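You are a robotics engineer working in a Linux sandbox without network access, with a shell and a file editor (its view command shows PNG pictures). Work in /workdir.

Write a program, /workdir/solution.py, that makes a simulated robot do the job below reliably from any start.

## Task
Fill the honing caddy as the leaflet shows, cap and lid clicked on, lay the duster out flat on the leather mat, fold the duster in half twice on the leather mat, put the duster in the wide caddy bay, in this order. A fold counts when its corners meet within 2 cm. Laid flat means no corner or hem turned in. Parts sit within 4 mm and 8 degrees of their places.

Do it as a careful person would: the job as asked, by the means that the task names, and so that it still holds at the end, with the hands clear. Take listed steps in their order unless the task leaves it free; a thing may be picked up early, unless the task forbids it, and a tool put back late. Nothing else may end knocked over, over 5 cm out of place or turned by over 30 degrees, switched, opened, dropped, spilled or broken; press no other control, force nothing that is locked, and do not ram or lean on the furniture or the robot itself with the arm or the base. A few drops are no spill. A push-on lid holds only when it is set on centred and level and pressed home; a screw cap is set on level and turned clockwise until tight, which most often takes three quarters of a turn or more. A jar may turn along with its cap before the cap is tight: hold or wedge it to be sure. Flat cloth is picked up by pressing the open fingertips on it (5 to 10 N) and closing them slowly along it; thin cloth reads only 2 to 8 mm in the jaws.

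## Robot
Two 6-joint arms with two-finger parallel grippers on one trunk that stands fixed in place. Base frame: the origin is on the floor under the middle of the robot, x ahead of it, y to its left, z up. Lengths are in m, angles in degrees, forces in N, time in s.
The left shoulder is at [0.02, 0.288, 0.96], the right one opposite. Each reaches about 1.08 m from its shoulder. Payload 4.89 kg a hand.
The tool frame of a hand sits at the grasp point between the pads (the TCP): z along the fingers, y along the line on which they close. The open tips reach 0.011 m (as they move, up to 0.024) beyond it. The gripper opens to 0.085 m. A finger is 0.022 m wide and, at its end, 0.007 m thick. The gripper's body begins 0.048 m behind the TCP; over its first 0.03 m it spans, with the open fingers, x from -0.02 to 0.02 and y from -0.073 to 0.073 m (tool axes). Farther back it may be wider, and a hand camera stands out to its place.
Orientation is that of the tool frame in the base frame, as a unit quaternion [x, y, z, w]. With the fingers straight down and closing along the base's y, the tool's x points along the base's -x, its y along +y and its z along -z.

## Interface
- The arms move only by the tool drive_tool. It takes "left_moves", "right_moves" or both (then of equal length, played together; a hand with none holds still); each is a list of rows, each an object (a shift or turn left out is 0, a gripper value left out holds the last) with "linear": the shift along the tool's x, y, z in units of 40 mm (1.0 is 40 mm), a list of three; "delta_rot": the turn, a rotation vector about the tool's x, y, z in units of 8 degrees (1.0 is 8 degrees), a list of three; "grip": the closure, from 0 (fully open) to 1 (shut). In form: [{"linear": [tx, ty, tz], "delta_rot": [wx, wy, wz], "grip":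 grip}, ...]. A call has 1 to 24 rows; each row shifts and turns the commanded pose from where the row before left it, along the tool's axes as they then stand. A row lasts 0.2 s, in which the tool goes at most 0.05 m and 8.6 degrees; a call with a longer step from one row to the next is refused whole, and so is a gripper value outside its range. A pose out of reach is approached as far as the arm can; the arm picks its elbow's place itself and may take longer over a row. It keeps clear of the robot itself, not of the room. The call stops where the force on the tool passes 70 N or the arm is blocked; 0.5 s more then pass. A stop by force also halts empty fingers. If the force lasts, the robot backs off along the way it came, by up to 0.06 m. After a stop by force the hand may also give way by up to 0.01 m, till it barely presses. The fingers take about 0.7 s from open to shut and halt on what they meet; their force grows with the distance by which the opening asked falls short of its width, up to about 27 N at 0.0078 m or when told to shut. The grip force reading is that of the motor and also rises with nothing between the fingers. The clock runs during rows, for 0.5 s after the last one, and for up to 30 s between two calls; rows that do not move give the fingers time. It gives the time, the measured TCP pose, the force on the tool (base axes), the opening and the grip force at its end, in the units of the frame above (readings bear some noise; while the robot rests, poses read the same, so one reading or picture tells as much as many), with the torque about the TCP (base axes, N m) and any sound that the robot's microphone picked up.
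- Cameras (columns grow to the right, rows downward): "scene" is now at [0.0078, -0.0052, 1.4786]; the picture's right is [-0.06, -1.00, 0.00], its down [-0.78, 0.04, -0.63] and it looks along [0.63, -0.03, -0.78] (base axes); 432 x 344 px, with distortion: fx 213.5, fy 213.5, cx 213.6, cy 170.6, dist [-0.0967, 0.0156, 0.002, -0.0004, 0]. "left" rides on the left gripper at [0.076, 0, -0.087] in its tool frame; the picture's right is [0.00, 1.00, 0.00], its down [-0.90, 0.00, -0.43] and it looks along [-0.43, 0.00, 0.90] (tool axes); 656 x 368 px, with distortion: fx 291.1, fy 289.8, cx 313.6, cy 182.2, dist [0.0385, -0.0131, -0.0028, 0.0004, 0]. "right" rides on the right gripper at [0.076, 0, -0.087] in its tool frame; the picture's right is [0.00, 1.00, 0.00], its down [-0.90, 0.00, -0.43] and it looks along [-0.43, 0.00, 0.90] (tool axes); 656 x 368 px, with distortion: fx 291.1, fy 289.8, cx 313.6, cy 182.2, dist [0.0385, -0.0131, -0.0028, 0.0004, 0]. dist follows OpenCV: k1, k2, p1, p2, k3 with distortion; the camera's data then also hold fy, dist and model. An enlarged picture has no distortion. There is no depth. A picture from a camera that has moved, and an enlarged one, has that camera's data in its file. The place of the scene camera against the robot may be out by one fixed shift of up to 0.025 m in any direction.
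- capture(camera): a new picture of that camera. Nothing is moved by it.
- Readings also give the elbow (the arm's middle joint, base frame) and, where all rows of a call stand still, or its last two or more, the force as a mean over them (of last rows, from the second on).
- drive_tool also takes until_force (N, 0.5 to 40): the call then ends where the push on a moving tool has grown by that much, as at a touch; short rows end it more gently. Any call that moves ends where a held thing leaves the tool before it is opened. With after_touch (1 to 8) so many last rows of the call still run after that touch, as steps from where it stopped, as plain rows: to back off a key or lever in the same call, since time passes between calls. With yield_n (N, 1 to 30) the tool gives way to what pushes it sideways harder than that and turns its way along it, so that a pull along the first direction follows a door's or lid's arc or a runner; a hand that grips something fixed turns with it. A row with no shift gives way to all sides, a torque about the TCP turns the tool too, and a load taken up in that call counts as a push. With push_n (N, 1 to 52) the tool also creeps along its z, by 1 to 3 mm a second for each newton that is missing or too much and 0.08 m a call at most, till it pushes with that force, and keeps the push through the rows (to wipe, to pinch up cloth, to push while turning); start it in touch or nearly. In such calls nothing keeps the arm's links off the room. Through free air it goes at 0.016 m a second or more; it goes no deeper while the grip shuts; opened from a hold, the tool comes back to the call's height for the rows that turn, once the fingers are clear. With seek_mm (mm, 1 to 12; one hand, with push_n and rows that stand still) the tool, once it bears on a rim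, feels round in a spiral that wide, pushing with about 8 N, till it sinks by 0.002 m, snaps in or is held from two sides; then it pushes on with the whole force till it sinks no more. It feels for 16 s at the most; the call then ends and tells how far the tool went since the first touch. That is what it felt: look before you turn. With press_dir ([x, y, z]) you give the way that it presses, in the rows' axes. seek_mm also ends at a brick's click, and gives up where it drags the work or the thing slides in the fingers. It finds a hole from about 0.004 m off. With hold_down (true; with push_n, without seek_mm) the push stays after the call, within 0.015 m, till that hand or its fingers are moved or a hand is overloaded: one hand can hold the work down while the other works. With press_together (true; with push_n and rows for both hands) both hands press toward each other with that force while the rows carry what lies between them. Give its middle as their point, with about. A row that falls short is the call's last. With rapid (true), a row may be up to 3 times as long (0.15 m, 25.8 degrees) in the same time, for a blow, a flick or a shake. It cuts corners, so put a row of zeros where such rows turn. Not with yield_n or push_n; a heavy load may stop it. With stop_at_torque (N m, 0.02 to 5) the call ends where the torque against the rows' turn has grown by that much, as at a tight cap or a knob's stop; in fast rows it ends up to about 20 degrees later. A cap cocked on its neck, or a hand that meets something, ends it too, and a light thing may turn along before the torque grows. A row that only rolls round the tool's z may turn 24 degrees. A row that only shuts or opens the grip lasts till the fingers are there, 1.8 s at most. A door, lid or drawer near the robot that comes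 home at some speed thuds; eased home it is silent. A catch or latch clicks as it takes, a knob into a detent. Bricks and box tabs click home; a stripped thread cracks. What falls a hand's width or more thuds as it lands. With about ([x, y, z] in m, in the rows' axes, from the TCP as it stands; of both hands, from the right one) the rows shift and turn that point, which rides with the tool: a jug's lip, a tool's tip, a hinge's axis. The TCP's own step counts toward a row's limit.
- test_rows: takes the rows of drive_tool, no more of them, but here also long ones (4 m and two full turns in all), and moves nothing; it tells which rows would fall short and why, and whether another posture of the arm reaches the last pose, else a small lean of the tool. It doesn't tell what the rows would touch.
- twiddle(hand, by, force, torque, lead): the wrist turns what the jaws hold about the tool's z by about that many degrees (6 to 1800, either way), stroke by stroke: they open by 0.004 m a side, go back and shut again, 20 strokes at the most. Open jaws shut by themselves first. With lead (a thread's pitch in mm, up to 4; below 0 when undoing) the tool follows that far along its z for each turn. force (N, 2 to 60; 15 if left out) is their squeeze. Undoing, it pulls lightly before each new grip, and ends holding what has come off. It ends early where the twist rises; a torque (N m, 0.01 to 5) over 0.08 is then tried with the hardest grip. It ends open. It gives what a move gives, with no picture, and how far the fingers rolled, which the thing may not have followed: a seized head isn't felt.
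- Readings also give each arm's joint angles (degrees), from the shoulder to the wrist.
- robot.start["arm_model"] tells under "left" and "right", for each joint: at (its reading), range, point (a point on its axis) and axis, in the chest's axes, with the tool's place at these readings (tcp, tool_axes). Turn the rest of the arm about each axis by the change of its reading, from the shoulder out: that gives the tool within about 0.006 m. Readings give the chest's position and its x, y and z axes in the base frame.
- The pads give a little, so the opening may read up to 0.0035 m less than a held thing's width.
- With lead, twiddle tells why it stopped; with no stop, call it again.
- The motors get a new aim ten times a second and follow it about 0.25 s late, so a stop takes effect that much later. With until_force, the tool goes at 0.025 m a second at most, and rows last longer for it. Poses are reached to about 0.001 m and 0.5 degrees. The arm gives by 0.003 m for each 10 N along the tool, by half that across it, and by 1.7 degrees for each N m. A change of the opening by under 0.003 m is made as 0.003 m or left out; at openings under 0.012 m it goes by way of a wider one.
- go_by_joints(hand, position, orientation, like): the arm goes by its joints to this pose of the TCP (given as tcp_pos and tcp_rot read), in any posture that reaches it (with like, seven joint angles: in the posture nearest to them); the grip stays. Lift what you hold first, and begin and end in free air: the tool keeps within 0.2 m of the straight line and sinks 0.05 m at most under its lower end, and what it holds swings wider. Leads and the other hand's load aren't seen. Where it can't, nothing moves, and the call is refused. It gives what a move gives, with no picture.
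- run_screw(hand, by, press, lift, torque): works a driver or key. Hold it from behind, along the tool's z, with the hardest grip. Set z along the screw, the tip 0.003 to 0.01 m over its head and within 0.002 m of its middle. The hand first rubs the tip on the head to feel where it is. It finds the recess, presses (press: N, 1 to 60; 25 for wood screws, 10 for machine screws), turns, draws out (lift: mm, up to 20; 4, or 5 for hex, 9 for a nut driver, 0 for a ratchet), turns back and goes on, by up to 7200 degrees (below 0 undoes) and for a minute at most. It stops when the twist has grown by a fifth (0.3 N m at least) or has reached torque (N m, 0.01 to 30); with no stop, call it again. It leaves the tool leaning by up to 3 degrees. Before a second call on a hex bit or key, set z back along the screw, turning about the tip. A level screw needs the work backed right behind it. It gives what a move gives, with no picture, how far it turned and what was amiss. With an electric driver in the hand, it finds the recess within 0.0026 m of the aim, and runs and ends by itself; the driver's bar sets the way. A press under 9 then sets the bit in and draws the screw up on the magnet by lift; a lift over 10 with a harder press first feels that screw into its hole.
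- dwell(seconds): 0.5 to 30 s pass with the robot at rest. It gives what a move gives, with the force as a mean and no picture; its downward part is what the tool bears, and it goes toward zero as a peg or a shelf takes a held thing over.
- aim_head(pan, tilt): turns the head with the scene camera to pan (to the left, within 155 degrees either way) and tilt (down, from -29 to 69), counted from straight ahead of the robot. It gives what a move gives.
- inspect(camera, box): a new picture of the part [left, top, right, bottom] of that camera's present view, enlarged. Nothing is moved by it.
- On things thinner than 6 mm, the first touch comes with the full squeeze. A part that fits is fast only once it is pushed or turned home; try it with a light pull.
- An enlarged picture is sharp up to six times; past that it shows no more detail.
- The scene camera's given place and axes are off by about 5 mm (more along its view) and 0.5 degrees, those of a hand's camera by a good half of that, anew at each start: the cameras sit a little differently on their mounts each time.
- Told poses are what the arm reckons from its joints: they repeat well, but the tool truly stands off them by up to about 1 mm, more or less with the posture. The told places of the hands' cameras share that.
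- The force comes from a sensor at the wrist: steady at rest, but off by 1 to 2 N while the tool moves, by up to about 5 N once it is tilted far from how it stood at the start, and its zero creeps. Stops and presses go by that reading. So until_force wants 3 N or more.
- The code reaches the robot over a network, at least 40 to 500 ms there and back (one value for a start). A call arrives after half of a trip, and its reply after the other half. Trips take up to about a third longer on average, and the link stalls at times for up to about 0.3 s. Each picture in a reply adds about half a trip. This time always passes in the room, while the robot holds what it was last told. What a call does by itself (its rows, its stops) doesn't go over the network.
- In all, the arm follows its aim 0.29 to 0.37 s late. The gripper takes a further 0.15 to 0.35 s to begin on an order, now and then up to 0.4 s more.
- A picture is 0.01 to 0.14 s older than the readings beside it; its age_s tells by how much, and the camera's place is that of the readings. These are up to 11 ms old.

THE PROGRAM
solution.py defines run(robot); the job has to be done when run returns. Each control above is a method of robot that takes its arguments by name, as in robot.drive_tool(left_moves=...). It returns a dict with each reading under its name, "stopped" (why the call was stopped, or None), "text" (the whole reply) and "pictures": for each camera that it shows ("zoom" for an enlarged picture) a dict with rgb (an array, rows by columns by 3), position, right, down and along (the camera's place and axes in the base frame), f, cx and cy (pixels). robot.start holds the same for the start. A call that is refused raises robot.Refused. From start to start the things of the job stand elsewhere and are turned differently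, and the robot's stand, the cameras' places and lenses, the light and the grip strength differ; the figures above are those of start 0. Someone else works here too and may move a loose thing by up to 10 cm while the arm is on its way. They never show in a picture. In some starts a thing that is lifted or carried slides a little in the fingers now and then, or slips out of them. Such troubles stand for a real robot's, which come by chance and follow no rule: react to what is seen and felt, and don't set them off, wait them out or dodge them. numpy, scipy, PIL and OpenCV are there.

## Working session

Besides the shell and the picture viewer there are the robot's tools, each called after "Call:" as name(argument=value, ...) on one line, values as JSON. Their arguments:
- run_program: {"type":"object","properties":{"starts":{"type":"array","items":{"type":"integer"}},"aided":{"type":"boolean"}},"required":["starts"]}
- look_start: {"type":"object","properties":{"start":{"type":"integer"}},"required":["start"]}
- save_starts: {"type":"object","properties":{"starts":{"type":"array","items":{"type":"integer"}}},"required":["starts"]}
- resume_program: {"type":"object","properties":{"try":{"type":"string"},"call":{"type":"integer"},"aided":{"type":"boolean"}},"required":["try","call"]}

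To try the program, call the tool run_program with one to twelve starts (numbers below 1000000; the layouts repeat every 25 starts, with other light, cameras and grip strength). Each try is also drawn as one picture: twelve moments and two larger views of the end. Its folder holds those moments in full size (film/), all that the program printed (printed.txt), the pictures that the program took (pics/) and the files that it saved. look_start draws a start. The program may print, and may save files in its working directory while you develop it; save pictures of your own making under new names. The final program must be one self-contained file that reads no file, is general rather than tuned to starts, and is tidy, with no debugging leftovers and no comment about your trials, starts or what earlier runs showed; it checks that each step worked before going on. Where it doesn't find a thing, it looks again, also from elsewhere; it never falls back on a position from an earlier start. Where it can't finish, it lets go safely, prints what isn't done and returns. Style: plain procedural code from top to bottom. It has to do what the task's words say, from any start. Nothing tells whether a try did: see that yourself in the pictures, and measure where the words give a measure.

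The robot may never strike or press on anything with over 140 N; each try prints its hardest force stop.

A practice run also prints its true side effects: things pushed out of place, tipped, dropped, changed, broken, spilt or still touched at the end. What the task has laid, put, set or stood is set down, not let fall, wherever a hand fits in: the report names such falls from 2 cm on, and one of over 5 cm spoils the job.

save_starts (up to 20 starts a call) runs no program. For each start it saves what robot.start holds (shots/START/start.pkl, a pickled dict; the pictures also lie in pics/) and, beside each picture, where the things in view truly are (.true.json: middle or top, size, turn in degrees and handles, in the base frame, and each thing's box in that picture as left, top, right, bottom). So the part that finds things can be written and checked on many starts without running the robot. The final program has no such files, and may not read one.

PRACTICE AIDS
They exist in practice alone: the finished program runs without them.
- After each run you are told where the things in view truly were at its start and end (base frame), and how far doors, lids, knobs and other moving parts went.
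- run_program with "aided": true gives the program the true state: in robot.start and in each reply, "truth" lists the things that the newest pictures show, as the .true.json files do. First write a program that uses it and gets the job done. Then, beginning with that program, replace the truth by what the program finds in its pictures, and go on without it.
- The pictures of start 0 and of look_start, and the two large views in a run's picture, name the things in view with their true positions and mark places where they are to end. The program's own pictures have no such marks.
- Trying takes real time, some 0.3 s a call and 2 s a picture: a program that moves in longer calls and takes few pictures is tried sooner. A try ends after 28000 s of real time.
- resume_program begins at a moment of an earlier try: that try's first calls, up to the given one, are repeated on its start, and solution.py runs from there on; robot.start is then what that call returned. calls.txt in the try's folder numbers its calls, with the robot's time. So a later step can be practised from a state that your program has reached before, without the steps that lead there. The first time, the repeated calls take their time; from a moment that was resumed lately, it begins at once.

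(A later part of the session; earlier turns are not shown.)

Call:
run_program(starts=[300,301,303,304,306,307,308,311,313,314,316,321])

```text
start 300: the program ran to its end; ended at 885 s after 447 calls; force stops 0; side effects: none; picture: runs/065_start300/film.png
truly, at the start (base frame, m): honing caddy middle [0.845, -0.231, 0.755], turned -42.0 degrees; coarse bench stone middle [0.736, -0.326, 0.761], turned -47.0 degrees; coarse slip stone middle [0.796, -0.433, 0.746], turned 0.0 degrees; medium bench stone middle [0.613, -0.2, 0.761], turned -38.0 degrees; medium slip stone middle [0.698, -0.377, 0.746], turned -135.0 degrees; fine bench stone middle [0.939, -0.603, 0.761], turned -161.0 degrees; fine slip stone middle [0.623, -0.312, 0.746], turned -135.0 degrees; brass wire brush middle [0.87, -0.542, 0.746], turned -129.0 degrees; honing oil bottle middle [1.028, -0.412, 0.79], turned 98.0 degrees; polishing paste pot middle [1.102, -0.459, 0.764], turned 71.0 degrees; nozzle cap middle [0.577, -0.114, 0.754], turned -62.0 degrees; paste pot lid middle [0.487, -0.163, 0.746], turned 53.0 degrees; duster middle [0.421, -0.048, 0.754], its own corners [[0.529, -0.089, 0.749], [0.482, -0.117, 0.744], [0.306, -0.001, 0.741], [0.477, 0.046, 0.741]], 41% lying open; leather mat top [0.651, 0.092, 0.743], turned -45.0 degrees; wide caddy bay top [0.79, -0.182, 0.748], turned -42.0 degrees
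truly, at the end (base frame, m): honing caddy middle [0.845, -0.231, 0.755], turned -42.0 degrees; coarse bench stone middle [0.9, -0.315, 0.769], turned -42.0 degrees; coarse slip stone middle [0.886, -0.247, 0.785], turned -42.0 degrees; medium bench stone middle [0.88, -0.337, 0.769], turned -43.0 degrees; medium slip stone middle [0.915, -0.272, 0.785], turned -42.0 degrees; fine bench stone middle [0.86, -0.36, 0.769], turned 138.0 degrees; fine slip stone middle [0.942, -0.297, 0.785], turned -42.0 degrees; brass wire brush middle [0.969, -0.322, 0.802], turned 48.0 degrees; honing oil bottle middle [0.934, -0.218, 0.798], turned 151.0 degrees; polishing paste pot middle [0.989, -0.266, 0.772], turned 117.0 degrees; nozzle cap middle [0.934, -0.218, 0.842], turned -63.0 degrees; paste pot lid middle [0.989, -0.266, 0.795], turned 42.0 degrees; duster middle [0.776, -0.193, 0.752], its own corners [[0.78, -0.115, 0.762], [0.782, -0.117, 0.75], [0.783, -0.115, 0.751], [0.782, -0.113, 0.752]], 26% lying open; leather mat top [0.651, 0.092, 0.743], turned -45.0 degrees; wide caddy bay top [0.79, -0.182, 0.748], turned -42.0 degrees
Done.

start 301: the program ran to its end; ended at 712 s after 374 calls; force stops 0; side effects: none; picture: runs/065_start301/film.png
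truly, at the start (base frame, m): honing caddy middle [0.847, -0.293, 0.755], turned -45.0 degrees; coarse bench stone middle [0.66, -0.403, 0.761], turned -49.0 degrees; coarse slip stone middle [0.792, -0.518, 0.746], turned -135.0 degrees; medium bench stone middle [0.632, -0.27, 0.761], turned -45.0 degrees; medium slip stone middle [0.725, -0.421, 0.746], turned 0.0 degrees; fine bench stone middle [0.805, -0.439, 0.761], turned -49.0 degrees; fine slip stone middle [0.615, -0.158, 0.746], turned -135.0 degrees; brass wire brush middle [0.934, -0.537, 0.746], turned -150.0 degrees; honing oil bottle middle [1.053, -0.534, 0.79], turned -59.0 degrees; polishing paste pot middle [1.097, -0.364, 0.764], turned -114.0 degrees; nozzle cap middle [0.69, -0.329, 0.754], turned -67.0 degrees; paste pot lid middle [0.484, -0.183, 0.746], turned -130.0 degrees; duster middle [0.447, -0.09, 0.756], its own corners [[0.536, -0.123, 0.743], [0.486, -0.151, 0.741], [0.323, -0.041, 0.741], [0.515, 0.008, 0.744]], 40% lying open; leather mat top [0.686, 0.057, 0.743], turned -45.0 degrees; wide caddy bay top [0.795, -0.241, 0.748], turned -45.0 degrees
truly, at the end (base frame, m): honing caddy middle [0.857, -0.31, 0.755], turned -46.0 degrees; coarse bench stone middle [0.907, -0.396, 0.769], turned -46.0 degrees; coarse slip stone middle [0.898, -0.328, 0.785], turned -46.0 degrees; medium bench stone middle [0.885, -0.417, 0.769], turned -46.0 degrees; medium slip stone middle [0.924, -0.354, 0.785], turned -46.0 degrees; fine bench stone middle [0.863, -0.439, 0.769], turned -46.0 degrees; fine slip stone middle [0.95, -0.381, 0.785], turned -46.0 degrees; brass wire brush middle [0.976, -0.407, 0.802], turned 44.0 degrees; honing oil bottle middle [0.947, -0.299, 0.798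], turned -115.0 degrees; polishing paste pot middle [0.999, -0.352, 0.772], turned -90.0 degrees; nozzle cap middle [0.947, -0.299, 0.842], turned -66.0 degrees; paste pot lid middle [0.999, -0.352, 0.795], turned 132.0 degrees; duster middle [0.79, -0.259, 0.752], its own corners [[0.797, -0.179, 0.75], [0.796, -0.18, 0.758], [0.798, -0.187, 0.762], [0.799, -0.181, 0.749]], 26% lying open; leather mat top [0.686, 0.057, 0.743], turned -45.0 degrees; wide caddy bay top [0.806, -0.257, 0.748], turned -46.0 degrees
Done.

start 303: the program ran to its end; ended at 697 s after 381 calls; force stops 0; side effects: none; picture: runs/065_start303/film.png
truly, at the start (base frame, m): honing caddy middle [0.903, -0.193, 0.755], turned -47.0 degrees; coarse bench stone middle [0.779, -0.276, 0.761], turned -46.0 degrees; coarse slip stone middle [0.855, -0.391, 0.746], turned 0.0 degrees; medium bench stone middle [0.69, -0.197, 0.761], turned -41.0 degrees; medium slip stone middle [0.752, -0.324, 0.746], turned -135.0 degrees; fine bench stone middle [0.873, -0.358, 0.761], turned -46.0 degrees; fine slip stone middle [0.663, -0.233, 0.746], turned 0.0 degrees; brass wire brush middle [0.96, -0.434, 0.746], turned -139.0 degrees; honing oil bottle middle [1.024, -0.452, 0.79], turned 156.0 degrees; polishing paste pot middle [1.1, -0.368, 0.764], turned -112.0 degrees; nozzle cap middle [0.669, -0.046, 0.754], turned -24.0 degrees; paste pot lid middle [0.584, -0.115, 0.746], turned -23.0 degrees; duster middle [0.492, 0.023, 0.754], its own corners [[0.6, -0.018, 0.749], [0.553, -0.046, 0.744], [0.377, 0.07, 0.741], [0.547, 0.117, 0.741]], 41% lying open; leather mat top [0.721, 0.162, 0.743], turned -45.0 degrees; wide caddy bay top [0.853, -0.139, 0.748],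 turned -47.0 degrees
truly, at the end (base frame, m): honing caddy middle [0.881, -0.212, 0.755], turned -58.0 degrees; coarse bench stone middle [0.912, -0.307, 0.769], turned -58.0 degrees; coarse slip stone middle [0.918, -0.239, 0.785], turned -58.0 degrees; medium bench stone middle [0.887, -0.323, 0.769], turned -58.0 degrees; medium slip stone middle [0.938, -0.27, 0.785], turned -58.0 degrees; fine bench stone middle [0.859, -0.339, 0.769], turned -58.0 degrees; fine slip stone middle [0.957, -0.302, 0.785], turned 32.0 degrees; brass wire brush middle [0.977, -0.332, 0.802], turned 32.0 degrees; honing oil bottle middle [0.972, -0.222, 0.798], turned -168.0 degrees; polishing paste pot middle [1.011, -0.285, 0.772], turned -77.0 degrees; nozzle cap middle [0.972, -0.222, 0.842], turned -41.0 degrees; paste pot lid middle [1.011, -0.285, 0.795], turned -3.0 degrees; duster middle [0.826, -0.152, 0.751], its own corners [[0.848, -0.076, 0.753], [0.848, -0.079, 0.749], [0.846, -0.076, 0.75], [0.847, -0.075, 0.751]], 26% lying open; leather mat top [0.721, 0.162, 0.743], turned -45.0 degrees; wide caddy bay top [0.842, -0.149, 0.748], turned -58.0 degrees
Done.

start 304: the program ran to its end; ended at 399 s after 231 calls; force stops 0; side effects: none; picture: runs/065_start304/film.png
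truly, at the start (base frame, m): honing caddy middle [0.825, -0.261, 0.755], turned -42.0 degrees; coarse bench stone middle [0.746, -0.381, 0.761], turned -38.0 degrees; coarse slip stone middle [0.807, -0.495, 0.746], turned -135.0 degrees; medium bench stone middle [0.622, -0.268, 0.761], turned -38.0 degrees; medium slip stone middle [0.707, -0.426, 0.746], turned 0.0 degrees; fine bench stone middle [1.006, -0.477, 0.761], turned -74.0 degrees; fine slip stone middle [0.564, -0.292, 0.746], turned -135.0 degrees; brass wire brush middle [0.905, -0.528, 0.746], turned -145.0 degrees; honing oil bottle middle [1.024, -0.37, 0.79], turned -45.0 degrees; polishing paste pot middle [1.096, -0.403, 0.764], turned -76.0 degrees; nozzle cap middle [0.583, -0.111, 0.754], turned -167.0 degrees; paste pot lid middle [0.495, -0.175, 0.746], turned -115.0 degrees; duster middle [0.407, -0.077, 0.755], its own corners [[0.514, -0.102, 0.752], [0.467, -0.132, 0.746], [0.295, -0.036, 0.741], [0.454, 0.014, 0.741]], 39% lying open; leather mat top [0.651, 0.092, 0.743], turned -45.0 degrees; wide caddy bay top [0.771, -0.211, 0.748], turned -42.0 degrees
truly, at the end (base frame, m): honing caddy middle [0.825, -0.261, 0.755], turned -42.0 degrees; coarse bench stone middle [0.88, -0.343, 0.769], turned -42.0 degrees; coarse slip stone middle [0.867, -0.276, 0.785], turned -42.0 degrees; medium bench stone middle [0.859, -0.367, 0.769], turned -43.0 degrees; medium slip stone middle [0.895, -0.301, 0.785], turned -43.0 degrees; fine bench stone middle [0.838, -0.389, 0.769], turned -42.0 degrees; fine slip stone middle [0.922, -0.326, 0.785], turned -43.0 degrees; brass wire brush middle [0.949, -0.351, 0.802], turned 48.0 degrees; honing oil bottle middle [1.024, -0.37, 0.79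], turned -45.0 degrees; polishing paste pot middle [0.679, -0.387, 0.764], turned -10.0 degrees; nozzle cap middle [0.583, -0.111, 0.754], turned -167.0 degrees; paste pot lid middle [0.495, -0.175, 0.746], turned -115.0 degrees; duster middle [0.407, -0.077, 0.755], its own corners [[0.514, -0.102, 0.752], [0.467, -0.132, 0.746], [0.295, -0.036, 0.741], [0.454, 0.014, 0.741]], 39% lying open; leather mat top [0.651, 0.092, 0.743], turned -45.0 degrees; wide caddy bay top [0.771, -0.211, 0.748], turned -42.0 degrees
Not done: pot in its place, bottle in its place, lid in its place, cap in its place, duster laid flat, duster folded once, duster folded twice, duster put in the bay.

start 306: the program ran to its end; ended at 972 s after 483 calls; force stops 0; side effects: none; picture: runs/065_start306/film.png
truly, at the start (base frame, m): honing caddy middle [0.94, -0.266, 0.755], turned -42.0 degrees; coarse bench stone middle [0.849, -0.389, 0.761], turned -62.0 degrees; coarse slip stone middle [0.885, -0.526, 0.746], turned 0.0 degrees; medium bench stone middle [0.744, -0.276, 0.761], turned -53.0 degrees; medium slip stone middle [0.776, -0.383, 0.746], turned 0.0 degrees; fine bench stone middle [0.935, -0.498, 0.761], turned -47.0 degrees; fine slip stone middle [0.701, -0.308, 0.746], turned 0.0 degrees; brass wire brush middle [0.988, -0.559, 0.746], turned -131.0 degrees; honing oil bottle middle [1.109, -0.476, 0.79], turned -30.0 degrees; polishing paste pot middle [1.033, -0.595, 0.764], turned 10.0 degrees; nozzle cap middle [0.637, -0.275, 0.754], turned 168.0 degrees; paste pot lid middle [0.649, -0.204, 0.746], turned -51.0 degrees; duster middle [0.521, -0.101, 0.753], its own corners [[0.63, -0.142, 0.75], [0.582, -0.171, 0.741], [0.42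, -0.059, 0.741], [0.558, 0.022, 0.741]], 46% lying open; leather mat top [0.757, 0.056, 0.743], turned -45.0 degrees; wide caddy bay top [0.885, -0.216, 0.748], turned -42.0 degrees
truly, at the end (base frame, m): honing caddy middle [0.909, -0.288, 0.755], turned -59.0 degrees; coarse bench stone middle [0.939, -0.383, 0.769], turned -59.0 degrees; coarse slip stone middle [0.945, -0.314, 0.785], turned -59.0 degrees; medium bench stone middle [0.913, -0.4, 0.769], turned -59.0 degrees; medium slip stone middle [0.965, -0.347, 0.785], turned -59.0 degrees; fine bench stone middle [0.885, -0.415, 0.769], turned -59.0 degrees; fine slip stone middle [0.984, -0.379, 0.785], turned 32.0 degrees; brass wire brush middle [1.003, -0.409, 0.802], turned 31.0 degrees; honing oil bottle middle [1.0, -0.299, 0.798], turned 4.0 degrees; polishing paste pot middle [1.038, -0.362, 0.772], turned 74.0 degrees; nozzle cap middle [1.0, -0.299, 0.842], turned 168.0 degrees; paste pot lid middle [1.038, -0.362, 0.795], turned 15.0 degrees; duster middle [0.854, -0.229, 0.754], its own corners [[0.866, -0.149, 0.749], [0.902, -0.212, 0.753], [0.879, -0.148, 0.749], [0.868, -0.15, 0.749]], 25% lying open; leather mat top [0.757, 0.056, 0.743], turned -45.0 degrees; wide caddy bay top [0.87, -0.225, 0.748], turned -59.0 degrees
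Done.

start 307: the program ran to its end; ended at 650 s after 352 calls; force stops 0; side effects: none; picture: runs/065_start307/film.png
truly, at the start (base frame, m): honing caddy middle [0.82, -0.248, 0.755], turned -45.0 degrees; coarse bench stone middle [0.715, -0.364, 0.761], turned 139.0 degrees; coarse slip stone middle [0.827, -0.453, 0.746], turned 0.0 degrees; medium bench stone middle [0.625, -0.253, 0.761], turned -45.0 degrees; medium slip stone middle [0.675, -0.413, 0.746], turned 0.0 degrees; fine bench stone middle [1.03, -0.47, 0.761], turned -110.0 degrees; fine slip stone middle [0.581, -0.275, 0.746], turned -135.0 degrees; brass wire brush middle [0.964, -0.428, 0.746], turned -114.0 degrees; honing oil bottle middle [0.928, -0.566, 0.79], turned 1.0 degrees; polishing paste pot middle [1.078, -0.358, 0.764], turned 71.0 degrees; nozzle cap middle [0.489, -0.133, 0.754], turned 66.0 degrees; paste pot lid middle [0.564, -0.153, 0.746], turned -6.0 degrees; duster middle [0.391, -0.041, 0.755], its own corners [[0.502, -0.069, 0.749], [0.451, -0.095, 0.743], [0.271, -0.013, 0.741], [0.428, 0.066, 0.741]], 42% lying open; leather mat top [0.651, 0.092, 0.743], turned -45.0 degrees; wide caddy bay top [0.768, -0.196, 0.748], turned -45.0 degrees
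truly, at the end (base frame, m): honing caddy middle [0.82, -0.248, 0.755], turned -45.0 degrees; coarse bench stone middle [0.871, -0.333, 0.769], turned 135.0 degrees; coarse slip stone middle [0.862, -0.265, 0.785], turned -45.0 degrees; medium bench stone middle [0.849, -0.356, 0.769], turned -45.0 degrees; medium slip stone middle [0.887, -0.292, 0.785], turned -45.0 degrees; fine bench stone middle [0.827, -0.377, 0.769], turned -45.0 degrees; fine slip stone middle [0.913, -0.318, 0.785], turned -45.0 degrees; brass wire brush middle [0.94, -0.344, 0.802], turned 45.0 degrees; honing oil bottle middle [0.909, -0.237, 0.798], turned 63.0 degrees; polishing paste pot middle [0.962, -0.289, 0.772], turned -18.0 degrees; nozzle cap middle [0.909, -0.237, 0.842], turned 117.0 degrees; paste pot lid middle [0.962, -0.289, 0.795], turned 17.0 degrees; duster middle [0.754, -0.202, 0.751], its own corners [[0.759, -0.122, 0.749], [0.76, -0.121, 0.75], [0.76, -0.124, 0.752], [0.759, -0.124, 0.749]], 27% lying open; leather mat top [0.651, 0.092, 0.743], turned -45.0 degrees; wide caddy bay top [0.768, -0.196, 0.748], turned -45.0 degrees
Done.

start 308: the program ran to its end; ended at 675 s after 367 calls; force stops 0; side effects: none; picture: runs/065_start308/film.png
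truly, at the start (base frame, m): honing caddy middle [0.818, -0.24, 0.755], turned -45.0 degrees; coarse bench stone middle [0.735, -0.384, 0.761], turned -43.0 degrees; coarse slip stone middle [0.831, -0.477, 0.746], turned 0.0 degrees; medium bench stone middle [0.576, -0.134, 0.761], turned -111.0 degrees; medium slip stone middle [0.701, -0.432, 0.746], turned 45.0 degrees; fine bench stone middle [0.784, -0.54, 0.761], turned -48.0 degrees; fine slip stone middle [0.625, -0.262, 0.746], turned 0.0 degrees; brass wire brush middle [0.948, -0.444, 0.746], turned -134.0 degrees; honing oil bottle middle [1.019, -0.524, 0.79], turned 46.0 degrees; polishing paste pot middle [1.086, -0.441, 0.764], turned -119.0 degrees; nozzle cap middle [0.675, -0.309, 0.754], turned -111.0 degrees; paste pot lid middle [0.535, -0.237, 0.746], turned 152.0 degrees; duster middle [0.387, -0.039, 0.754], its own corners [[0.498, -0.07, 0.752], [0.438, -0.119, 0.741], [0.253, -0.055, 0.729], [0.415, 0.081, 0.741]], 45% lying open; leather mat top [0.651, 0.092, 0.743], turned -45.0 degrees; wide caddy bay top [0.766, -0.188, 0.748], turned -45.0 degrees
truly, at the end (base frame, m): honing caddy middle [0.818, -0.24, 0.755], turned -45.0 degrees; coarse bench stone middle [0.869, -0.325, 0.769], turned -45.0 degrees; coarse slip stone middle [0.859, -0.258, 0.785], turned -46.0 degrees; medium bench stone middle [0.848, -0.347, 0.769], turned 135.0 degrees; medium slip stone middle [0.886, -0.284, 0.785], turned -45.0 degrees; fine bench stone middle [0.826, -0.369, 0.769], turned -45.0 degrees; fine slip stone middle [0.912, -0.309, 0.785], turned -45.0 degrees; brass wire brush middle [0.938, -0.335, 0.802], turned 45.0 degrees; honing oil bottle middle [0.908, -0.23, 0.798],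 turned 103.0 degrees; polishing paste pot middle [0.961, -0.282, 0.772], turned 179.0 degrees; nozzle cap middle [0.908, -0.23, 0.842], turned -109.0 degrees; paste pot lid middle [0.961, -0.282, 0.795], turned -173.0 degrees; duster middle [0.751, -0.189, 0.752], its own corners [[0.761, -0.11, 0.75], [0.762, -0.11, 0.75], [0.766, -0.112, 0.749], [0.762, -0.109, 0.749]], 26% lying open; leather mat top [0.651, 0.092, 0.743], turned -45.0 degrees; wide caddy bay top [0.766, -0.188, 0.748], turned -45.0 degrees
Done.

start 311: the program ran to its end; ended at 741 s after 442 calls; force stops 0; side effects: none; picture: runs/065_start311/film.png
truly, at the start (base frame, m): honing caddy middle [0.821, -0.231, 0.755], turned -49.0 degrees; coarse bench stone middle [0.493, -0.235, 0.761], turned -40.0 degrees; coarse slip stone middle [0.815, -0.481, 0.746], turned -135.0 degrees; medium bench stone middle [0.658, -0.284, 0.761], turned -31.0 degrees; medium slip stone middle [0.701, -0.416, 0.746], turned -135.0 degrees; fine bench stone middle [0.748, -0.381, 0.761], turned -60.0 degrees; fine slip stone middle [0.608, -0.299, 0.746], turned 0.0 degrees; brass wire brush middle [0.898, -0.546, 0.746], turned -152.0 degrees; honing oil bottle middle [0.984, -0.411, 0.79], turned 106.0 degrees; polishing paste pot middle [1.078, -0.456, 0.764], turned 125.0 degrees; nozzle cap middle [0.617, -0.135, 0.754], turned -137.0 degrees; paste pot lid middle [0.533, -0.185, 0.746], turned 18.0 degrees; duster middle [0.415, -0.044, 0.756], its own corners [[0.51, -0.093, 0.754], [0.453, -0.107, 0.746], [0.275, -0.004, 0.742], [0.494, 0.047, 0.744]], 44% lying open; leather mat top [0.651, 0.092, 0.743], turned -45.0 degrees; wide caddy bay top [0.772, -0.176,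 0.748], turned -49.0 degrees
truly, at the end (base frame, m): honing caddy middle [0.821, -0.231, 0.755], turned -49.0 degrees; coarse bench stone middle [0.866, -0.32, 0.769], turned -48.0 degrees; coarse slip stone middle [0.861, -0.252, 0.785], turned -49.0 degrees; medium bench stone middle [0.843, -0.34, 0.769], turned -49.0 degrees; medium slip stone middle [0.886, -0.28, 0.785], turned -48.0 degrees; fine bench stone middle [0.821, -0.361, 0.769], turned -48.0 degrees; fine slip stone middle [0.91, -0.307, 0.785], turned -49.0 degrees; brass wire brush middle [0.935, -0.336, 0.802], turned 41.0 degrees; honing oil bottle middle [0.912, -0.227, 0.798], turned 162.0 degrees; polishing paste pot middle [0.961, -0.282, 0.772], turned 52.0 degrees; nozzle cap middle [0.912, -0.227, 0.842], turned -143.0 degrees; paste pot lid middle [0.961, -0.282, 0.795], turned 43.0 degrees; duster middle [0.759, -0.176, 0.751], its own corners [[0.77, -0.098, 0.75], [0.773, -0.096, 0.753], [0.774, -0.1, 0.755], [0.772, -0.1, 0.749]], 27% lying open; leather mat top [0.651, 0.092, 0.743], turned -45.0 degrees; wide caddy bay top [0.772, -0.176, 0.748], turned -49.0 degrees
Done.

start 313: the program ran to its end; ended at 331 s after 211 calls; force stops 0; side effects: none; picture: runs/065_start313/film.png
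truly, at the start (base frame, m): honing caddy middle [0.832, -0.305, 0.755], turned -46.0 degrees; coarse bench stone middle [0.728, -0.407, 0.761], turned -35.0 degrees; coarse slip stone middle [0.78, -0.553, 0.746], turned 0.0 degrees; medium bench stone middle [0.619, -0.315, 0.761], turned -62.0 degrees; medium slip stone middle [0.697, -0.487, 0.746], turned -135.0 degrees; fine bench stone middle [0.929, -0.658, 0.761], turned 23.0 degrees; fine slip stone middle [0.592, -0.369, 0.746], turned 0.0 degrees; brass wire brush middle [0.856, -0.596, 0.746], turned -150.0 degrees; honing oil bottle middle [1.01, -0.445, 0.79], turned 79.0 degrees; polishing paste pot middle [1.114, -0.439, 0.764], turned 141.0 degrees; nozzle cap middle [0.544, -0.188, 0.754], turned -105.0 degrees; paste pot lid middle [0.472, -0.234, 0.746], turned -147.0 degrees; duster middle [0.411, -0.122, 0.756], its own corners [[0.515, -0.157, 0.741], [0.457, -0.202, 0.744], [0.289, -0.079, 0.741], [0.465, -0.052, 0.741]], 37% lying open; leather mat top [0.651, 0.021, 0.743], turned -45.0 degrees; wide caddy bay top [0.781, -0.252, 0.748], turned -46.0 degrees
truly, at the end (base frame, m): honing caddy middle [0.832, -0.305, 0.755], turned -46.0 degrees; coarse bench stone middle [0.882, -0.391, 0.769], turned -46.0 degrees; coarse slip stone middle [0.874, -0.324, 0.785], turned -45.0 degrees; medium bench stone middle [0.86, -0.413, 0.769], turned -46.0 degrees; medium slip stone middle [0.899, -0.35, 0.785], turned -46.0 degrees; fine bench stone middle [0.838, -0.434, 0.769], turned -46.0 degrees; fine slip stone middle [0.925, -0.375, 0.785], turned -45.0 degrees; brass wire brush middle [0.951, -0.402, 0.802], turned 44.0 degrees; honing oil bottle middle [1.01, -0.445, 0.79],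 turned 79.0 degrees; polishing paste pot middle [1.132, -0.447, 0.764], turned 146.0 degrees; nozzle cap middle [0.544, -0.188, 0.754], turned -105.0 degrees; paste pot lid middle [0.472, -0.234, 0.746], turned -147.0 degrees; duster middle [0.411, -0.122, 0.756], its own corners [[0.515, -0.157, 0.741], [0.457, -0.202, 0.744], [0.289, -0.079, 0.741], [0.465, -0.052, 0.741]], 37% lying open; leather mat top [0.651, 0.021, 0.743], turned -45.0 degrees; wide caddy bay top [0.781, -0.252, 0.748], turned -46.0 degrees
Not done: pot in its place, bottle in its place, lid in its place, cap in its place, duster laid flat, duster folded once, duster folded twice, duster put in the bay.

start 314: the program ran to its end; ended at 670 s after 368 calls; force stops 0; side effects: none; picture: runs/065_start314/film.png
truly, at the start (base frame, m): honing caddy middle [0.849, -0.24, 0.755], turned -48.0 degrees; coarse bench stone middle [0.739, -0.349, 0.761], turned -49.0 degrees; coarse slip stone middle [0.746, -0.462, 0.746], turned 0.0 degrees; medium bench stone middle [0.588, -0.216, 0.761], turned 113.0 degrees; medium slip stone middle [0.669, -0.352, 0.746], turned 0.0 degrees; fine bench stone middle [0.827, -0.446, 0.761], turned -32.0 degrees; fine slip stone middle [0.564, -0.302, 0.746], turned 0.0 degrees; brass wire brush middle [0.939, -0.498, 0.746], turned -122.0 degrees; honing oil bottle middle [1.041, -0.505, 0.79], turned 45.0 degrees; polishing paste pot middle [1.094, -0.359, 0.764], turned -153.0 degrees; nozzle cap middle [0.46, -0.152, 0.754], turned 11.0 degrees; paste pot lid middle [0.505, -0.242, 0.746], turned -138.0 degrees; duster middle [0.407, -0.051, 0.756], its own corners [[0.516, -0.069, 0.756], [0.466, -0.117, 0.741], [0.282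, -0.015, 0.741], [0.459, 0.016, 0.741]], 35% lying open; leather mat top [0.651, 0.092, 0.743], turned -45.0 degrees; wide caddy bay top [0.801, -0.185, 0.748], turned -48.0 degrees
truly, at the end (base frame, m): honing caddy middle [0.85, -0.24, 0.755], turned -48.0 degrees; coarse bench stone middle [0.896, -0.329, 0.769], turned -49.0 degrees; coarse slip stone middle [0.89, -0.261, 0.785], turned -49.0 degrees; medium bench stone middle [0.873, -0.35, 0.769], turned 132.0 degrees; medium slip stone middle [0.915, -0.288, 0.785], turned -49.0 degrees; fine bench stone middle [0.85, -0.37, 0.769], turned -48.0 degrees; fine slip stone middle [0.94, -0.316, 0.785], turned -48.0 degrees; brass wire brush middle [0.964, -0.343, 0.802], turned 42.0 degrees; honing oil bottle middle [0.939, -0.235, 0.798], turned 92.0 degrees; polishing paste pot middle [0.989, -0.29, 0.772], turned -112.0 degrees; nozzle cap middle [0.939, -0.235, 0.842], turned -112.0 degrees; paste pot lid middle [0.989, -0.29, 0.795], turned -93.0 degrees; duster middle [0.793, -0.191, 0.753], its own corners [[0.81, -0.112, 0.75], [0.801, -0.109, 0.75], [0.802, -0.113, 0.751], [0.81, -0.115, 0.749]], 25% lying open; leather mat top [0.651, 0.092, 0.743], turned -45.0 degrees; wide caddy bay top [0.801, -0.185, 0.748], turned -48.0 degrees
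Done.

start 316: the program ran to its end; ended at 605 s after 328 calls; force stops 0; side effects: none; picture: runs/065_start316/film.png
truly, at the start (base frame, m): honing caddy middle [0.839, -0.248, 0.755], turned -46.0 degrees; coarse bench stone middle [0.734, -0.361, 0.761], turned -53.0 degrees; coarse slip stone middle [0.782, -0.469, 0.746], turned 0.0 degrees; medium bench stone middle [0.598, -0.156, 0.761], turned -90.0 degrees; medium slip stone middle [0.711, -0.395, 0.746], turned -135.0 degrees; fine bench stone middle [0.951, -0.537, 0.761], turned -156.0 degrees; fine slip stone middle [0.573, -0.267, 0.746], turned 0.0 degrees; brass wire brush middle [0.889, -0.523, 0.746], turned -134.0 degrees; honing oil bottle middle [1.076, -0.331, 0.79], turned -12.0 degrees; polishing paste pot middle [1.102, -0.45, 0.764], turned 150.0 degrees; nozzle cap middle [0.644, -0.4, 0.754], turned -138.0 degrees; paste pot lid middle [0.472, -0.213, 0.746], turned 116.0 degrees; duster middle [0.421, -0.048, 0.754], its own corners [[0.529, -0.088, 0.749], [0.482, -0.117, 0.744], [0.306, -0.001, 0.741], [0.477, 0.046, 0.741]], 41% lying open; leather mat top [0.651, 0.092, 0.743], turned -45.0 degrees; wide caddy bay top [0.787, -0.195, 0.748], turned -46.0 degrees
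truly, at the end (base frame, m): honing caddy middle [0.839, -0.248, 0.755], turned -46.0 degrees; coarse bench stone middle [0.889, -0.335, 0.769], turned -46.0 degrees; coarse slip stone middle [0.88, -0.265, 0.785], turned -46.0 degrees; medium bench stone middle [0.866, -0.355, 0.769], turned 134.0 degrees; medium slip stone middle [0.906, -0.292, 0.785], turned -46.0 degrees; fine bench stone middle [0.844, -0.377, 0.769], turned 134.0 degrees; fine slip stone middle [0.931, -0.318, 0.785], turned -47.0 degrees; brass wire brush middle [0.957, -0.345, 0.802], turned 44.0 degrees; honing oil bottle middle [0.93, -0.239, 0.798], turned -108.0 degrees; polishing paste pot middle [0.981, -0.291, 0.772], turned 85.0 degrees; nozzle cap middle [0.93, -0.239, 0.842], turned -122.0 degrees; paste pot lid middle [0.981, -0.291, 0.795], turned 147.0 degrees; duster middle [0.783, -0.2, 0.752], its own corners [[0.795, -0.12, 0.75], [0.786, -0.125, 0.749], [0.786, -0.123, 0.75], [0.793, -0.117, 0.749]], 26% lying open; leather mat top [0.651, 0.092, 0.743], turned -45.0 degrees; wide caddy bay top [0.787, -0.195, 0.748], turned -46.0 degrees
Done.

start 321: the program ran to its end; ended at 1038 s after 510 calls; force stops 0; side effects: none; picture: runs/065_start321/film.png
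truly, at the start (base frame, m): honing caddy middle [0.913, -0.161, 0.755], turned -49.0 degrees; coarse bench stone middle [0.823, -0.306, 0.761], turned -58.0 degrees; coarse slip stone middle [0.905, -0.4, 0.746], turned 27.0 degrees; medium bench stone middle [0.69, -0.165, 0.761], turned 136.0 degrees; medium slip stone middle [0.735, -0.292, 0.746], turned 0.0 degrees; fine bench stone middle [0.913, -0.502, 0.761], turned -42.0 degrees; fine slip stone middle [0.661, -0.23, 0.746], turned 0.0 degrees; brass wire brush middle [0.963, -0.44, 0.746], turned -127.0 degrees; honing oil bottle middle [1.136, -0.364, 0.79], turned 115.0 degrees; polishing paste pot middle [1.067, -0.464, 0.764], turned 77.0 degrees; nozzle cap middle [0.444, -0.045, 0.754], turned 63.0 degrees; paste pot lid middle [0.619, -0.1, 0.746], turned 143.0 degrees; duster middle [0.48, 0.039, 0.753], its own corners [[0.59, 0.007, 0.756], [0.534, -0.037, 0.743], [0.37, 0.089, 0.742], [0.54, 0.102, 0.741]], 39% lying open; leather mat top [0.721, 0.162, 0.743], turned -45.0 degrees; wide caddy bay top [0.865, -0.106, 0.748], turned -49.0 degrees
truly, at the end (base frame, m): honing caddy middle [0.881, -0.184, 0.755], turned -65.0 degrees; coarse bench stone middle [0.9, -0.282, 0.769], turned -65.0 degrees; coarse slip stone middle [0.914, -0.214, 0.785], turned -65.0 degrees; medium bench stone middle [0.873, -0.295, 0.769], turned 115.0 degrees; medium slip stone middle [0.929, -0.248, 0.785], turned 25.0 degrees; fine bench stone middle [0.843, -0.308, 0.769], turned -65.0 degrees; fine slip stone middle [0.946, -0.281, 0.785], turned 26.0 degrees; brass wire brush middle [0.961, -0.316, 0.802], turned 26.0 degrees; honing oil bottle middle [0.969, -0.205, 0.798], turned 126.0 degrees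; polishing paste pot middle [1.001, -0.272, 0.772], turned 64.0 degrees; nozzle cap middle [0.969, -0.205, 0.842], turned 2.0 degrees; paste pot lid middle [1.001, -0.272, 0.795], turned 153.0 degrees; duster middle [0.833, -0.113, 0.752], its own corners [[0.856, -0.034, 0.749], [0.856, -0.033, 0.75], [0.852, -0.035, 0.751], [0.859, -0.048, 0.757]], 27% lying open; leather mat top [0.721, 0.162, 0.743], turned -45.0 degrees; wide caddy bay top [0.85, -0.117, 0.748], turned -65.0 degrees
Done.
```

```bash
cd /workdir; cat src/i_parts.py; for s in 304 313; do echo == $s; tail -n +140 runs/065_start$s/calls.txt | awk '{printf "%s:%s:%s ",$1,$2,substr($4,1,3)}'; echo; ls runs/065_start$s/pics/*.png | tail -22 | xargs -n1 basename | tr '\n' ' '; done
```

```text
# ---------------------------------------------------------------- handling the parts

SLANTS = [0.2, 0.4, 0.0]


def likest(name, T, like):
    """Of the poses that look the same as T, the one nearest to another pose."""
    if SHAPES[name]["round"]:
        return pose(T[:3, 3], tool_axes(T[:3, 2], like[:3, 0]))
    return min((T @ S for S in symmetries(name)), key=lambda same: norm(turn_between(same, like)))


def apart(name, A, B):
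    """How far any point of a thing moves between two poses."""
    return float(norm(apply(A, SHAPES[name]["hull"]) - apply(B, SHAPES[name]["hull"])).max())


def lower(job, by, limit, step):
    """Goes straight down till the push has grown to the limit; tells why it stopped early."""
    return rise(job, ["right"], -by, step=step, until_force=limit)


def settle_at(job, goal, step=0.01):
    for _ in range(3):
        stopped = drive(job, {"right": [goal]}, step=step)
        if stopped or (norm(tcp(job, "right")[:3, 3] - goal[:3, 3]) < 0.0006 and norm(turn_between(tcp(job, "right"), goal)) < 0.3):
            break


def holding(job, plan):
    return abs(gap(job, "right") - plan["width"] + 0.0015) < 0.0045


def seen_close(job, name, known):
    """The pose of a part right below the fingers, or None where it is no longer there."""
    hull = apply(known, SHAPES[name]["hull"])
    view = look(job, "right", np.vstack([hull + way for way in 0.02 * np.vstack([np.eye(3), -np.eye(3)])]), 1.0)
    found = search(job, [view], name, [known[:3, :3]], [hull[:, 2].min()], hunch=known)
    if found is not None and apart(name, likest(name, found, known), known) < 0.012:
        return likest(name, found, known)
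    if name == "brush":
        # A sheen may give its handle the bench's colour.
        found, match, _ = fit(job, [view], "bristles", known, [0.002, 0.002, 0, 0, 0, 0.3], 0.006)
        return found if match > 0.7 else None
    return None


def take(job, name, plan):
    """Takes a part up and gives its pose in the hand, or None where it isn't where it was or can't be gripped."""
    known, goal = job["things"][name], plan["from"] @ plan["grasp"]
    found = seen_close(job, name, known) if travel(job, "right", shifted(goal, 0.06 * UP), plan["opening"], rest=2) else None
    del job["things"][name]
    if found is None:
        return None
    goal = found @ inverse(known) @ goal
    drive(job, {"right": [shifted(goal, 0.05 * UP)]})
    drive(job, {"right": [goal]}, step=0.005, until_force=5)
    if abs(tcp(job, "right")[2, 3] - goal[2, 3]) < 0.003:
        grip(job, "right", 0)
    off, gripped = inverse(tcp(job, "right")) @ goal, holding(job, plan)
    if not gripped:
        grip(job, "right", plan["opening"])
    rise(job, ["right"], 0.05, step=0.015)
    return pose(off[:3, 3] * [1, 0, 1]) @ inverse(plan["grasp"]) if gripped else None


def held_as_seen(job, view, name, held):
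    """The part's pose in the hand, corrected where the picture shows that it has slid."""
    hand, most = tcp(job, "right"), 0.2 * SHAPES[name]["span"]
    _, firm_match, _ = fit(job, [view], name, hand @ held, [0.0003, 0.0003, 0.0003, 0.1, 0.1, 0.1], 0.002, hand[:3, :3])
    slid, slid_match, _ = fit(job, [view], name, hand @ held, [0.003, 0.0001, 0.003, 0.1, 4, 0.1], min(most, 0.014), hand[:3, :3])
    return inverse(hand) @ slid if slid_match > firm_match + 0.15 and apart(name, slid, hand @ held) < most else held


def lie_there(job, views, poses):
    """Tells whether the things lie at these poses, as far as the pictures show."""
    fits = np.array([fit(job, views, name, T, [0.001, 0.001, 0.001, 0.3, 0.3, 1], 0.004)[1:] for name, T in poses.items()])
    return fits[:, 1].sum() < 0.2 or np.average(fits[:, 0], weights=fits[:, 1]) > 0.42


def refresh_caddy(job, view):
    """Refines the place of the caddy; tells whether it is still there."""
    caddy, count = caddy_by_dots(job, view, job["things"]["caddy"], [0.0015, 0.0015, 0.0004, 0, 0, 0.4], 0.005)
    if count >= 2:
        move_caddy(job, caddy)
    return count >= 2 or lie_there(job, [view], {name: job["things"][name] for name in ["caddy"] + job["seated"]})


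def insert(job, name, held, seat, spread):
    """Lowers a part into its hole, trying round about where it meets the rim; tells whether it went in."""
    goal = seat @ inverse(held)
    settle_at(job, shifted(goal, 0.03 * UP))
    for x, y in sorted(itertools.product((0, -1, 1), repeat=2), key=norm):
        if x or y:
            over = shifted(goal, 0.028 * UP + spread * job["things"]["caddy"][:3, :3] @ (x, y, 0))
            drive(job, {"right": [shifted(tcp(job, "right"), (over[2, 3] - tcp(job, "right")[2, 3]) * UP), over]})
        lower(job, tcp(job, "right")[2, 3] - goal[2, 3] + 0.003, 4, 0.0025)
        short = tcp(job, "right")[2, 3] - goal[2, 3]
        if 0.003 < short < 0.013:
            lower(job, short, 7, 0.0025)
        if short < 0.013:
            return True
    return False


def press_on(job, name, held, seat):
    """Presses a cap or lid home; tells whether it clicked."""
    goal = seat @ inverse(held)
    settle_at(job, shifted(goal, (SHAPES[SEATS[name][0]]["height"] - SEATS[name][1][2] / 1000 + 0.007) * UP))
    job["heard"] = []
    lower(job, tcp(job, "right")[2, 3] - goal[2, 3] + 0.004, 4, 0.002)
    if tcp(job, "right")[2, 3] - goal[2, 3] > 0.011:
        return False
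    for push in (24, 10):
        lower(job, 0.014, push, 0.0015)
        if any("snap" in sound or "click" in sound for sound in job["heard"]):
            return True
    return False


def set_down(job, height):
    """Lowers what is held till it touches; a touch well above this height of the hand is tried once more."""
    for _ in range(2):
        lower(job, 0.2, 3, 0.004)
        if tcp(job, "right")[2, 3] < height + 0.009:
            break


def let_go(job, width):
    rise(job, ["right"], 0.0005)
    grip(job, "right", width + LEAVING_ROOM)
    rise(job, ["right"], 0.06, step=0.015, rest=1)


def bring_over(job, name, held, end):
    load = moved_balls(held, np.pad(SHAPES[name]["hull"], ((0, 0), (0, 1))))
    return travel(job, "right", shifted(end @ inverse(held), HOVER * UP), load=load, rest=2)


def deliver(job, name, plan, held):
    """Puts the held part into its seat; gives its pose there, or None."""
    end = plan["to"]
    for spread in (0.0015, 0.003):
        if not bring_over(job, name, held, end) or not holding(job, plan):
            break
        shown = np.vstack([apply(tcp(job, "right") @ held, SHAPES[name]["hull"]), apply(job["things"]["caddy"], DOTS)])
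        view = look(job, "right", shown, 1.25)
        held = held_as_seen(job, view, name, held)
        job["things"][name] = tcp(job, "right") @ held
        still_there = refresh_caddy(job, view)
        del job["things"][name]
        if not still_there:
            break
        end, clear = likest(name, seat_of(job, name), end), tcp(job, "right")[2, 3]
        seated = insert(job, name, held, end, spread) if SEATS[name][0] == "caddy" else press_on(job, name, held, end)
        if seated and holding(job, plan):
            return end
        rise(job, ["right"], clear - tcp(job, "right")[2, 3], step=0.008)
    return None


def carry(job, name, plan, to_seat):
    """Takes a part to where the plan says, or else back to where it lay; then looks whether it is there."""
    held = take(job, name, plan)
    if held is None:
        return
    if to_seat:
        end = deliver(job, name, plan, held) if holding(job, plan) else None
    else:
        end = plan["to"] if holding(job, plan) and bring_over(job, name, held, plan["to"]) and holding(job, plan) else None
    if end is None:
        if "left the tool" in job["now"]["text"] or grip(job, "right", 0) < 0.004:
            let_go(job, plan["opening"])
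            return
        bring_over(job, name, held, plan["from"])
    if end is None or not to_seat:
        set_down(job, tcp(job, "right")[2, 3] - HOVER)
    let_go(job, gap(job, "right"))
    if end is not None:
        shown = apply(end, SHAPES[name]["hull"])
        view = look(job, "right", np.vstack([shown, apply(job["things"]["caddy"], DOTS)]) if to_seat else shown, 1.3)
        if lie_there(job, [view], {name: end}) or (to_seat and lie_there(job, survey(job, [0.45]), {name: end})):
            job["things"][name] = end
            if to_seat:
                job["seated"].append(name)
                refresh_caddy(job, view)


def find_again(job, name, slant):
    views = survey(job, slant=slant)
    if find_caddy(job, views):
        find_parts(job, views, [name])


def put_aside(job, name):
    """Sets a part down on a free spot within easy reach, if there is one; anew after each mishap."""
    for slant in SLANTS:
        plan = name in job["things"] and plan_aside(job, name)
        if plan:
            carry(job, name, plan, False)
        if name in job["things"]:
            break
        find_again(job, name, slant)


def seat_part(job, name):
    """Finds a part and brings it to its seat, anew after each mishap; tells whether it sits there."""
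    slants = SLANTS * 2
    for _ in range(14):
        if name not in job["things"]:
            if not slants:
                break
            find_again(job, name, slants.pop(0))
            continue
        plan, to_seat = plan_step(job, name)
        if plan is None:
            del job["things"][name]
            continue
        carry(job, name, plan, to_seat)
        if name in job["seated"]:
            return True
    return False


def foreseen(job, upto, caddy):
    """The job as it will stand, with the caddy at this pose, when all parts before the named one are seated."""
    later = dict(job, things=dict(job["things"], caddy=caddy))
    for name in itertools.takewhile(lambda name: name != upto, SEATS):
        later["things"][name] = seat_of(later, name)
    return later


def fetch_early(job, name):
    """Brings a far part nearer now if the parts that stand in the caddy later would bar the way to it."""
    if name in job["things"]:
        later = foreseen(job, "pot", job["things"]["caddy"])
        plan = plan_carry(later, name, takings(later, name, job["things"][name]), seat_of(later, name))
        if plan is None or plan["cost"] > 8:
            put_aside(job, name)


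def wells_cost(job, caddy):
    """How hard it will be to get at the pot's well with the caddy at this pose."""
    later = {name: foreseen(job, name, caddy) for name in ("pot", "lid")}
    return max(min(grasp[2] + best_hold(later[name], name, seat_of(later[name], name), grasp, LEAVING_ROOM)[0]
                   for grasp in grasps(name)[:8]) for name in later)


def swing_caddy(job):
    """Where the wells are out of easy reach, draws that end of the caddy a little nearer by a seated stone."""
    caddy, handle = job["things"]["caddy"], "fine bench stone"
    pivot = caddy[:3, 3] - 0.135 * job["bench"][:3, 0]
    for angle in (0, 7, 12, 17):
        swing = nudged(np.eye(4), pivot, np.eye(3), np.array([0, 0, 0, 0, 0, -angle]))
        if wells_cost(job, swing @ caddy) < 4:
            break
    if angle == 0:
        return
    job["things"]["caddy"] = swing @ caddy
    in_the_way = [name for name in SEATS if name in job["things"] and name not in job["seated"] and distances(
        stack_solids(solids_of("caddy", swing @ caddy)), apply(job["things"][name], SHAPES[name]["hull"])).min() < 0.02]
    heap, job["heap"], job["things"]["caddy"] = job["heap"], job["heap"] + solids_of("caddy", swing @ caddy), caddy
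    for name in in_the_way:
        put_aside(job, name)
    job["heap"] = heap
    options = takings(job, handle, job["things"][handle], 0.005)
    if options:
        hold = options[0][2] @ options[0][1][0]
        if travel(job, "right", shifted(hold, 0.03 * UP), 0.019) and not drive(job, {"right": [hold]}, step=0.005, until_force=5):
            grip(job, "right", 0)
            drive(job, {"right": [swing @ hold]}, step=0.005, until_force=30)
            let_go(job, 0.014)
            move_caddy(job, swing @ caddy)
    find_caddy(job, survey(job, [0.45]))


def fill_caddy(job):
    for name in SEATS:
        if name == "fine slip stone":
            for far in sorted(("bottle", "pot"), key=lambda far: norm(job["things"].get(far, np.eye(4))[:3, 3] - ARM_BASE)):
                fetch_early(job, far)
        if name == "pot":
            swing_caddy(job)
        if not seat_part(job, name):
            return False
    return True
== 304
140:237.3:ins 141:238.5:dri 142:241.5:dri 143:243.3:dri 144:244.9:dri 145:250.0:dri 146:253.1:dri 147:254.1:dri 148:255.7:dri 149:257.5:dri 150:257.6:ins 151:259.9:dri 152:260.1:ins 153:261.3:dri 154:264.3:dri 155:265.9:dri 156:267.5:dri 157:272.8:dri 158:272.9:ins 159:274.1:dri 160:275.9:dri 161:277.1:dri 162:280.6:dri 163:281.6:dri 164:283.0:dri 165:285.0:dri 166:285.2:ins 167:289.4:dri 168:289.6:ins 169:290.7:dri 170:293.7:dri 171:296.0:dri 172:297.6:dri 173:299.4:dri 174:300.4:dri 175:302.4:dri 176:304.2:dri 177:305.2:dri 178:307.6:dri 179:307.8:ins 180:309.7:dri 181:309.8:ins 182:311.7:dri 183:311.9:ins 184:313.8:dri 185:313.9:ins 186:319.5:dri 187:322.4:dri 188:322.5:ins 189:324.4:dri 190:324.6:ins 191:326.5:dri 192:326.7:ins 193:328.6:dri 194:328.7:ins 195:334.1:dri 196:337.2:dri 197:337.3:ins 198:339.2:dri 199:339.4:ins 200:341.3:dri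 201:341.4:ins 202:343.4:dri 203:343.5:ins 204:349.2:dri 205:352.0:dri 206:352.2:ins 207:354.1:dri 208:354.3:ins 209:356.2:dri 210:356.3:ins 211:358.2:dri 212:358.4:ins 213:364.3:dri 214:367.1:dri 215:367.3:ins 216:369.2:dri 217:369.4:ins 218:371.3:dri 219:371.4:ins 220:373.3:dri 221:373.5:ins 222:380.4:dri 223:383.5:dri 224:383.6:ins 225:385.7:dri 226:385.8:ins 227:387.7:dri 228:387.9:ins 229:389.8:dri 230:389.9:ins 231:398.8:dri 
217_zoom.png 219_zoom.png 223_zoom.png 225_zoom.png 227_zoom.png 229_zoom.png 232_zoom.png 234_zoom.png 237_zoom.png 239_zoom.png 242_zoom.png 244_zoom.png 246_zoom.png 249_zoom.png 252_zoom.png 254_zoom.png 256_zoom.png 258_zoom.png 262_zoom.png 264_zoom.png 266_zoom.png 268_zoom.png == 313
140:212.1:dri 141:213.8:dri 142:213.8:ins 143:219.2:dri 144:219.3:ins 145:220.3:dri 146:223.2:dri 147:224.7:dri 148:226.1:dri 149:230.3:dri 150:230.3:ins 151:231.5:dri 152:235.1:dri 153:235.9:dri 154:237.2:dri 155:238.9:dri 156:239.0:ins 157:240.6:dri 158:244.5:dri 159:244.6:ins 160:246.3:dri 161:246.4:ins 162:248.1:dri 163:248.2:ins 164:249.7:dri 165:249.8:ins 166:257.2:dri 167:259.9:dri 168:259.9:ins 169:261.7:dri 170:261.8:ins 171:263.5:dri 172:263.6:ins 173:265.2:dri 174:265.3:ins 175:272.0:dri 176:274.7:dri 177:274.8:ins 178:276.5:dri 179:276.6:ins 180:278.3:dri 181:278.4:ins 182:280.1:dri 183:280.2:ins 184:287.2:dri 185:289.9:dri 186:289.9:ins 187:291.6:dri 188:291.7:ins 189:293.4:dri 190:293.5:ins 191:295.1:dri 192:295.1:ins 193:301.0:dri 194:303.7:dri 195:303.8:ins 196:305.5:dri 197:305.6:ins 198:307.3:dri 199:307.4:ins 200:308.9:dri 201:309.0:ins 202:314.3:dri 203:317.2:dri 204:317.3:ins 205:319.0:dri 206:319.1:ins 207:320.8:dri 208:320.9:ins 209:322.6:dri 210:322.7:ins 211:330.6:dri 
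194_zoom.png 196_zoom.png 200_zoom.png 202_zoom.png 204_zoom.png 206_zoom.png 210_zoom.png 212_zoom.png 214_zoom.png 216_zoom.png 220_zoom.png 222_zoom.png 224_zoom.png 226_zoom.png 229_zoom.png 232_zoom.png 234_zoom.png 236_zoom.png 239_zoom.png 241_zoom.png 243_zoom.png 246_zoom.png 
```

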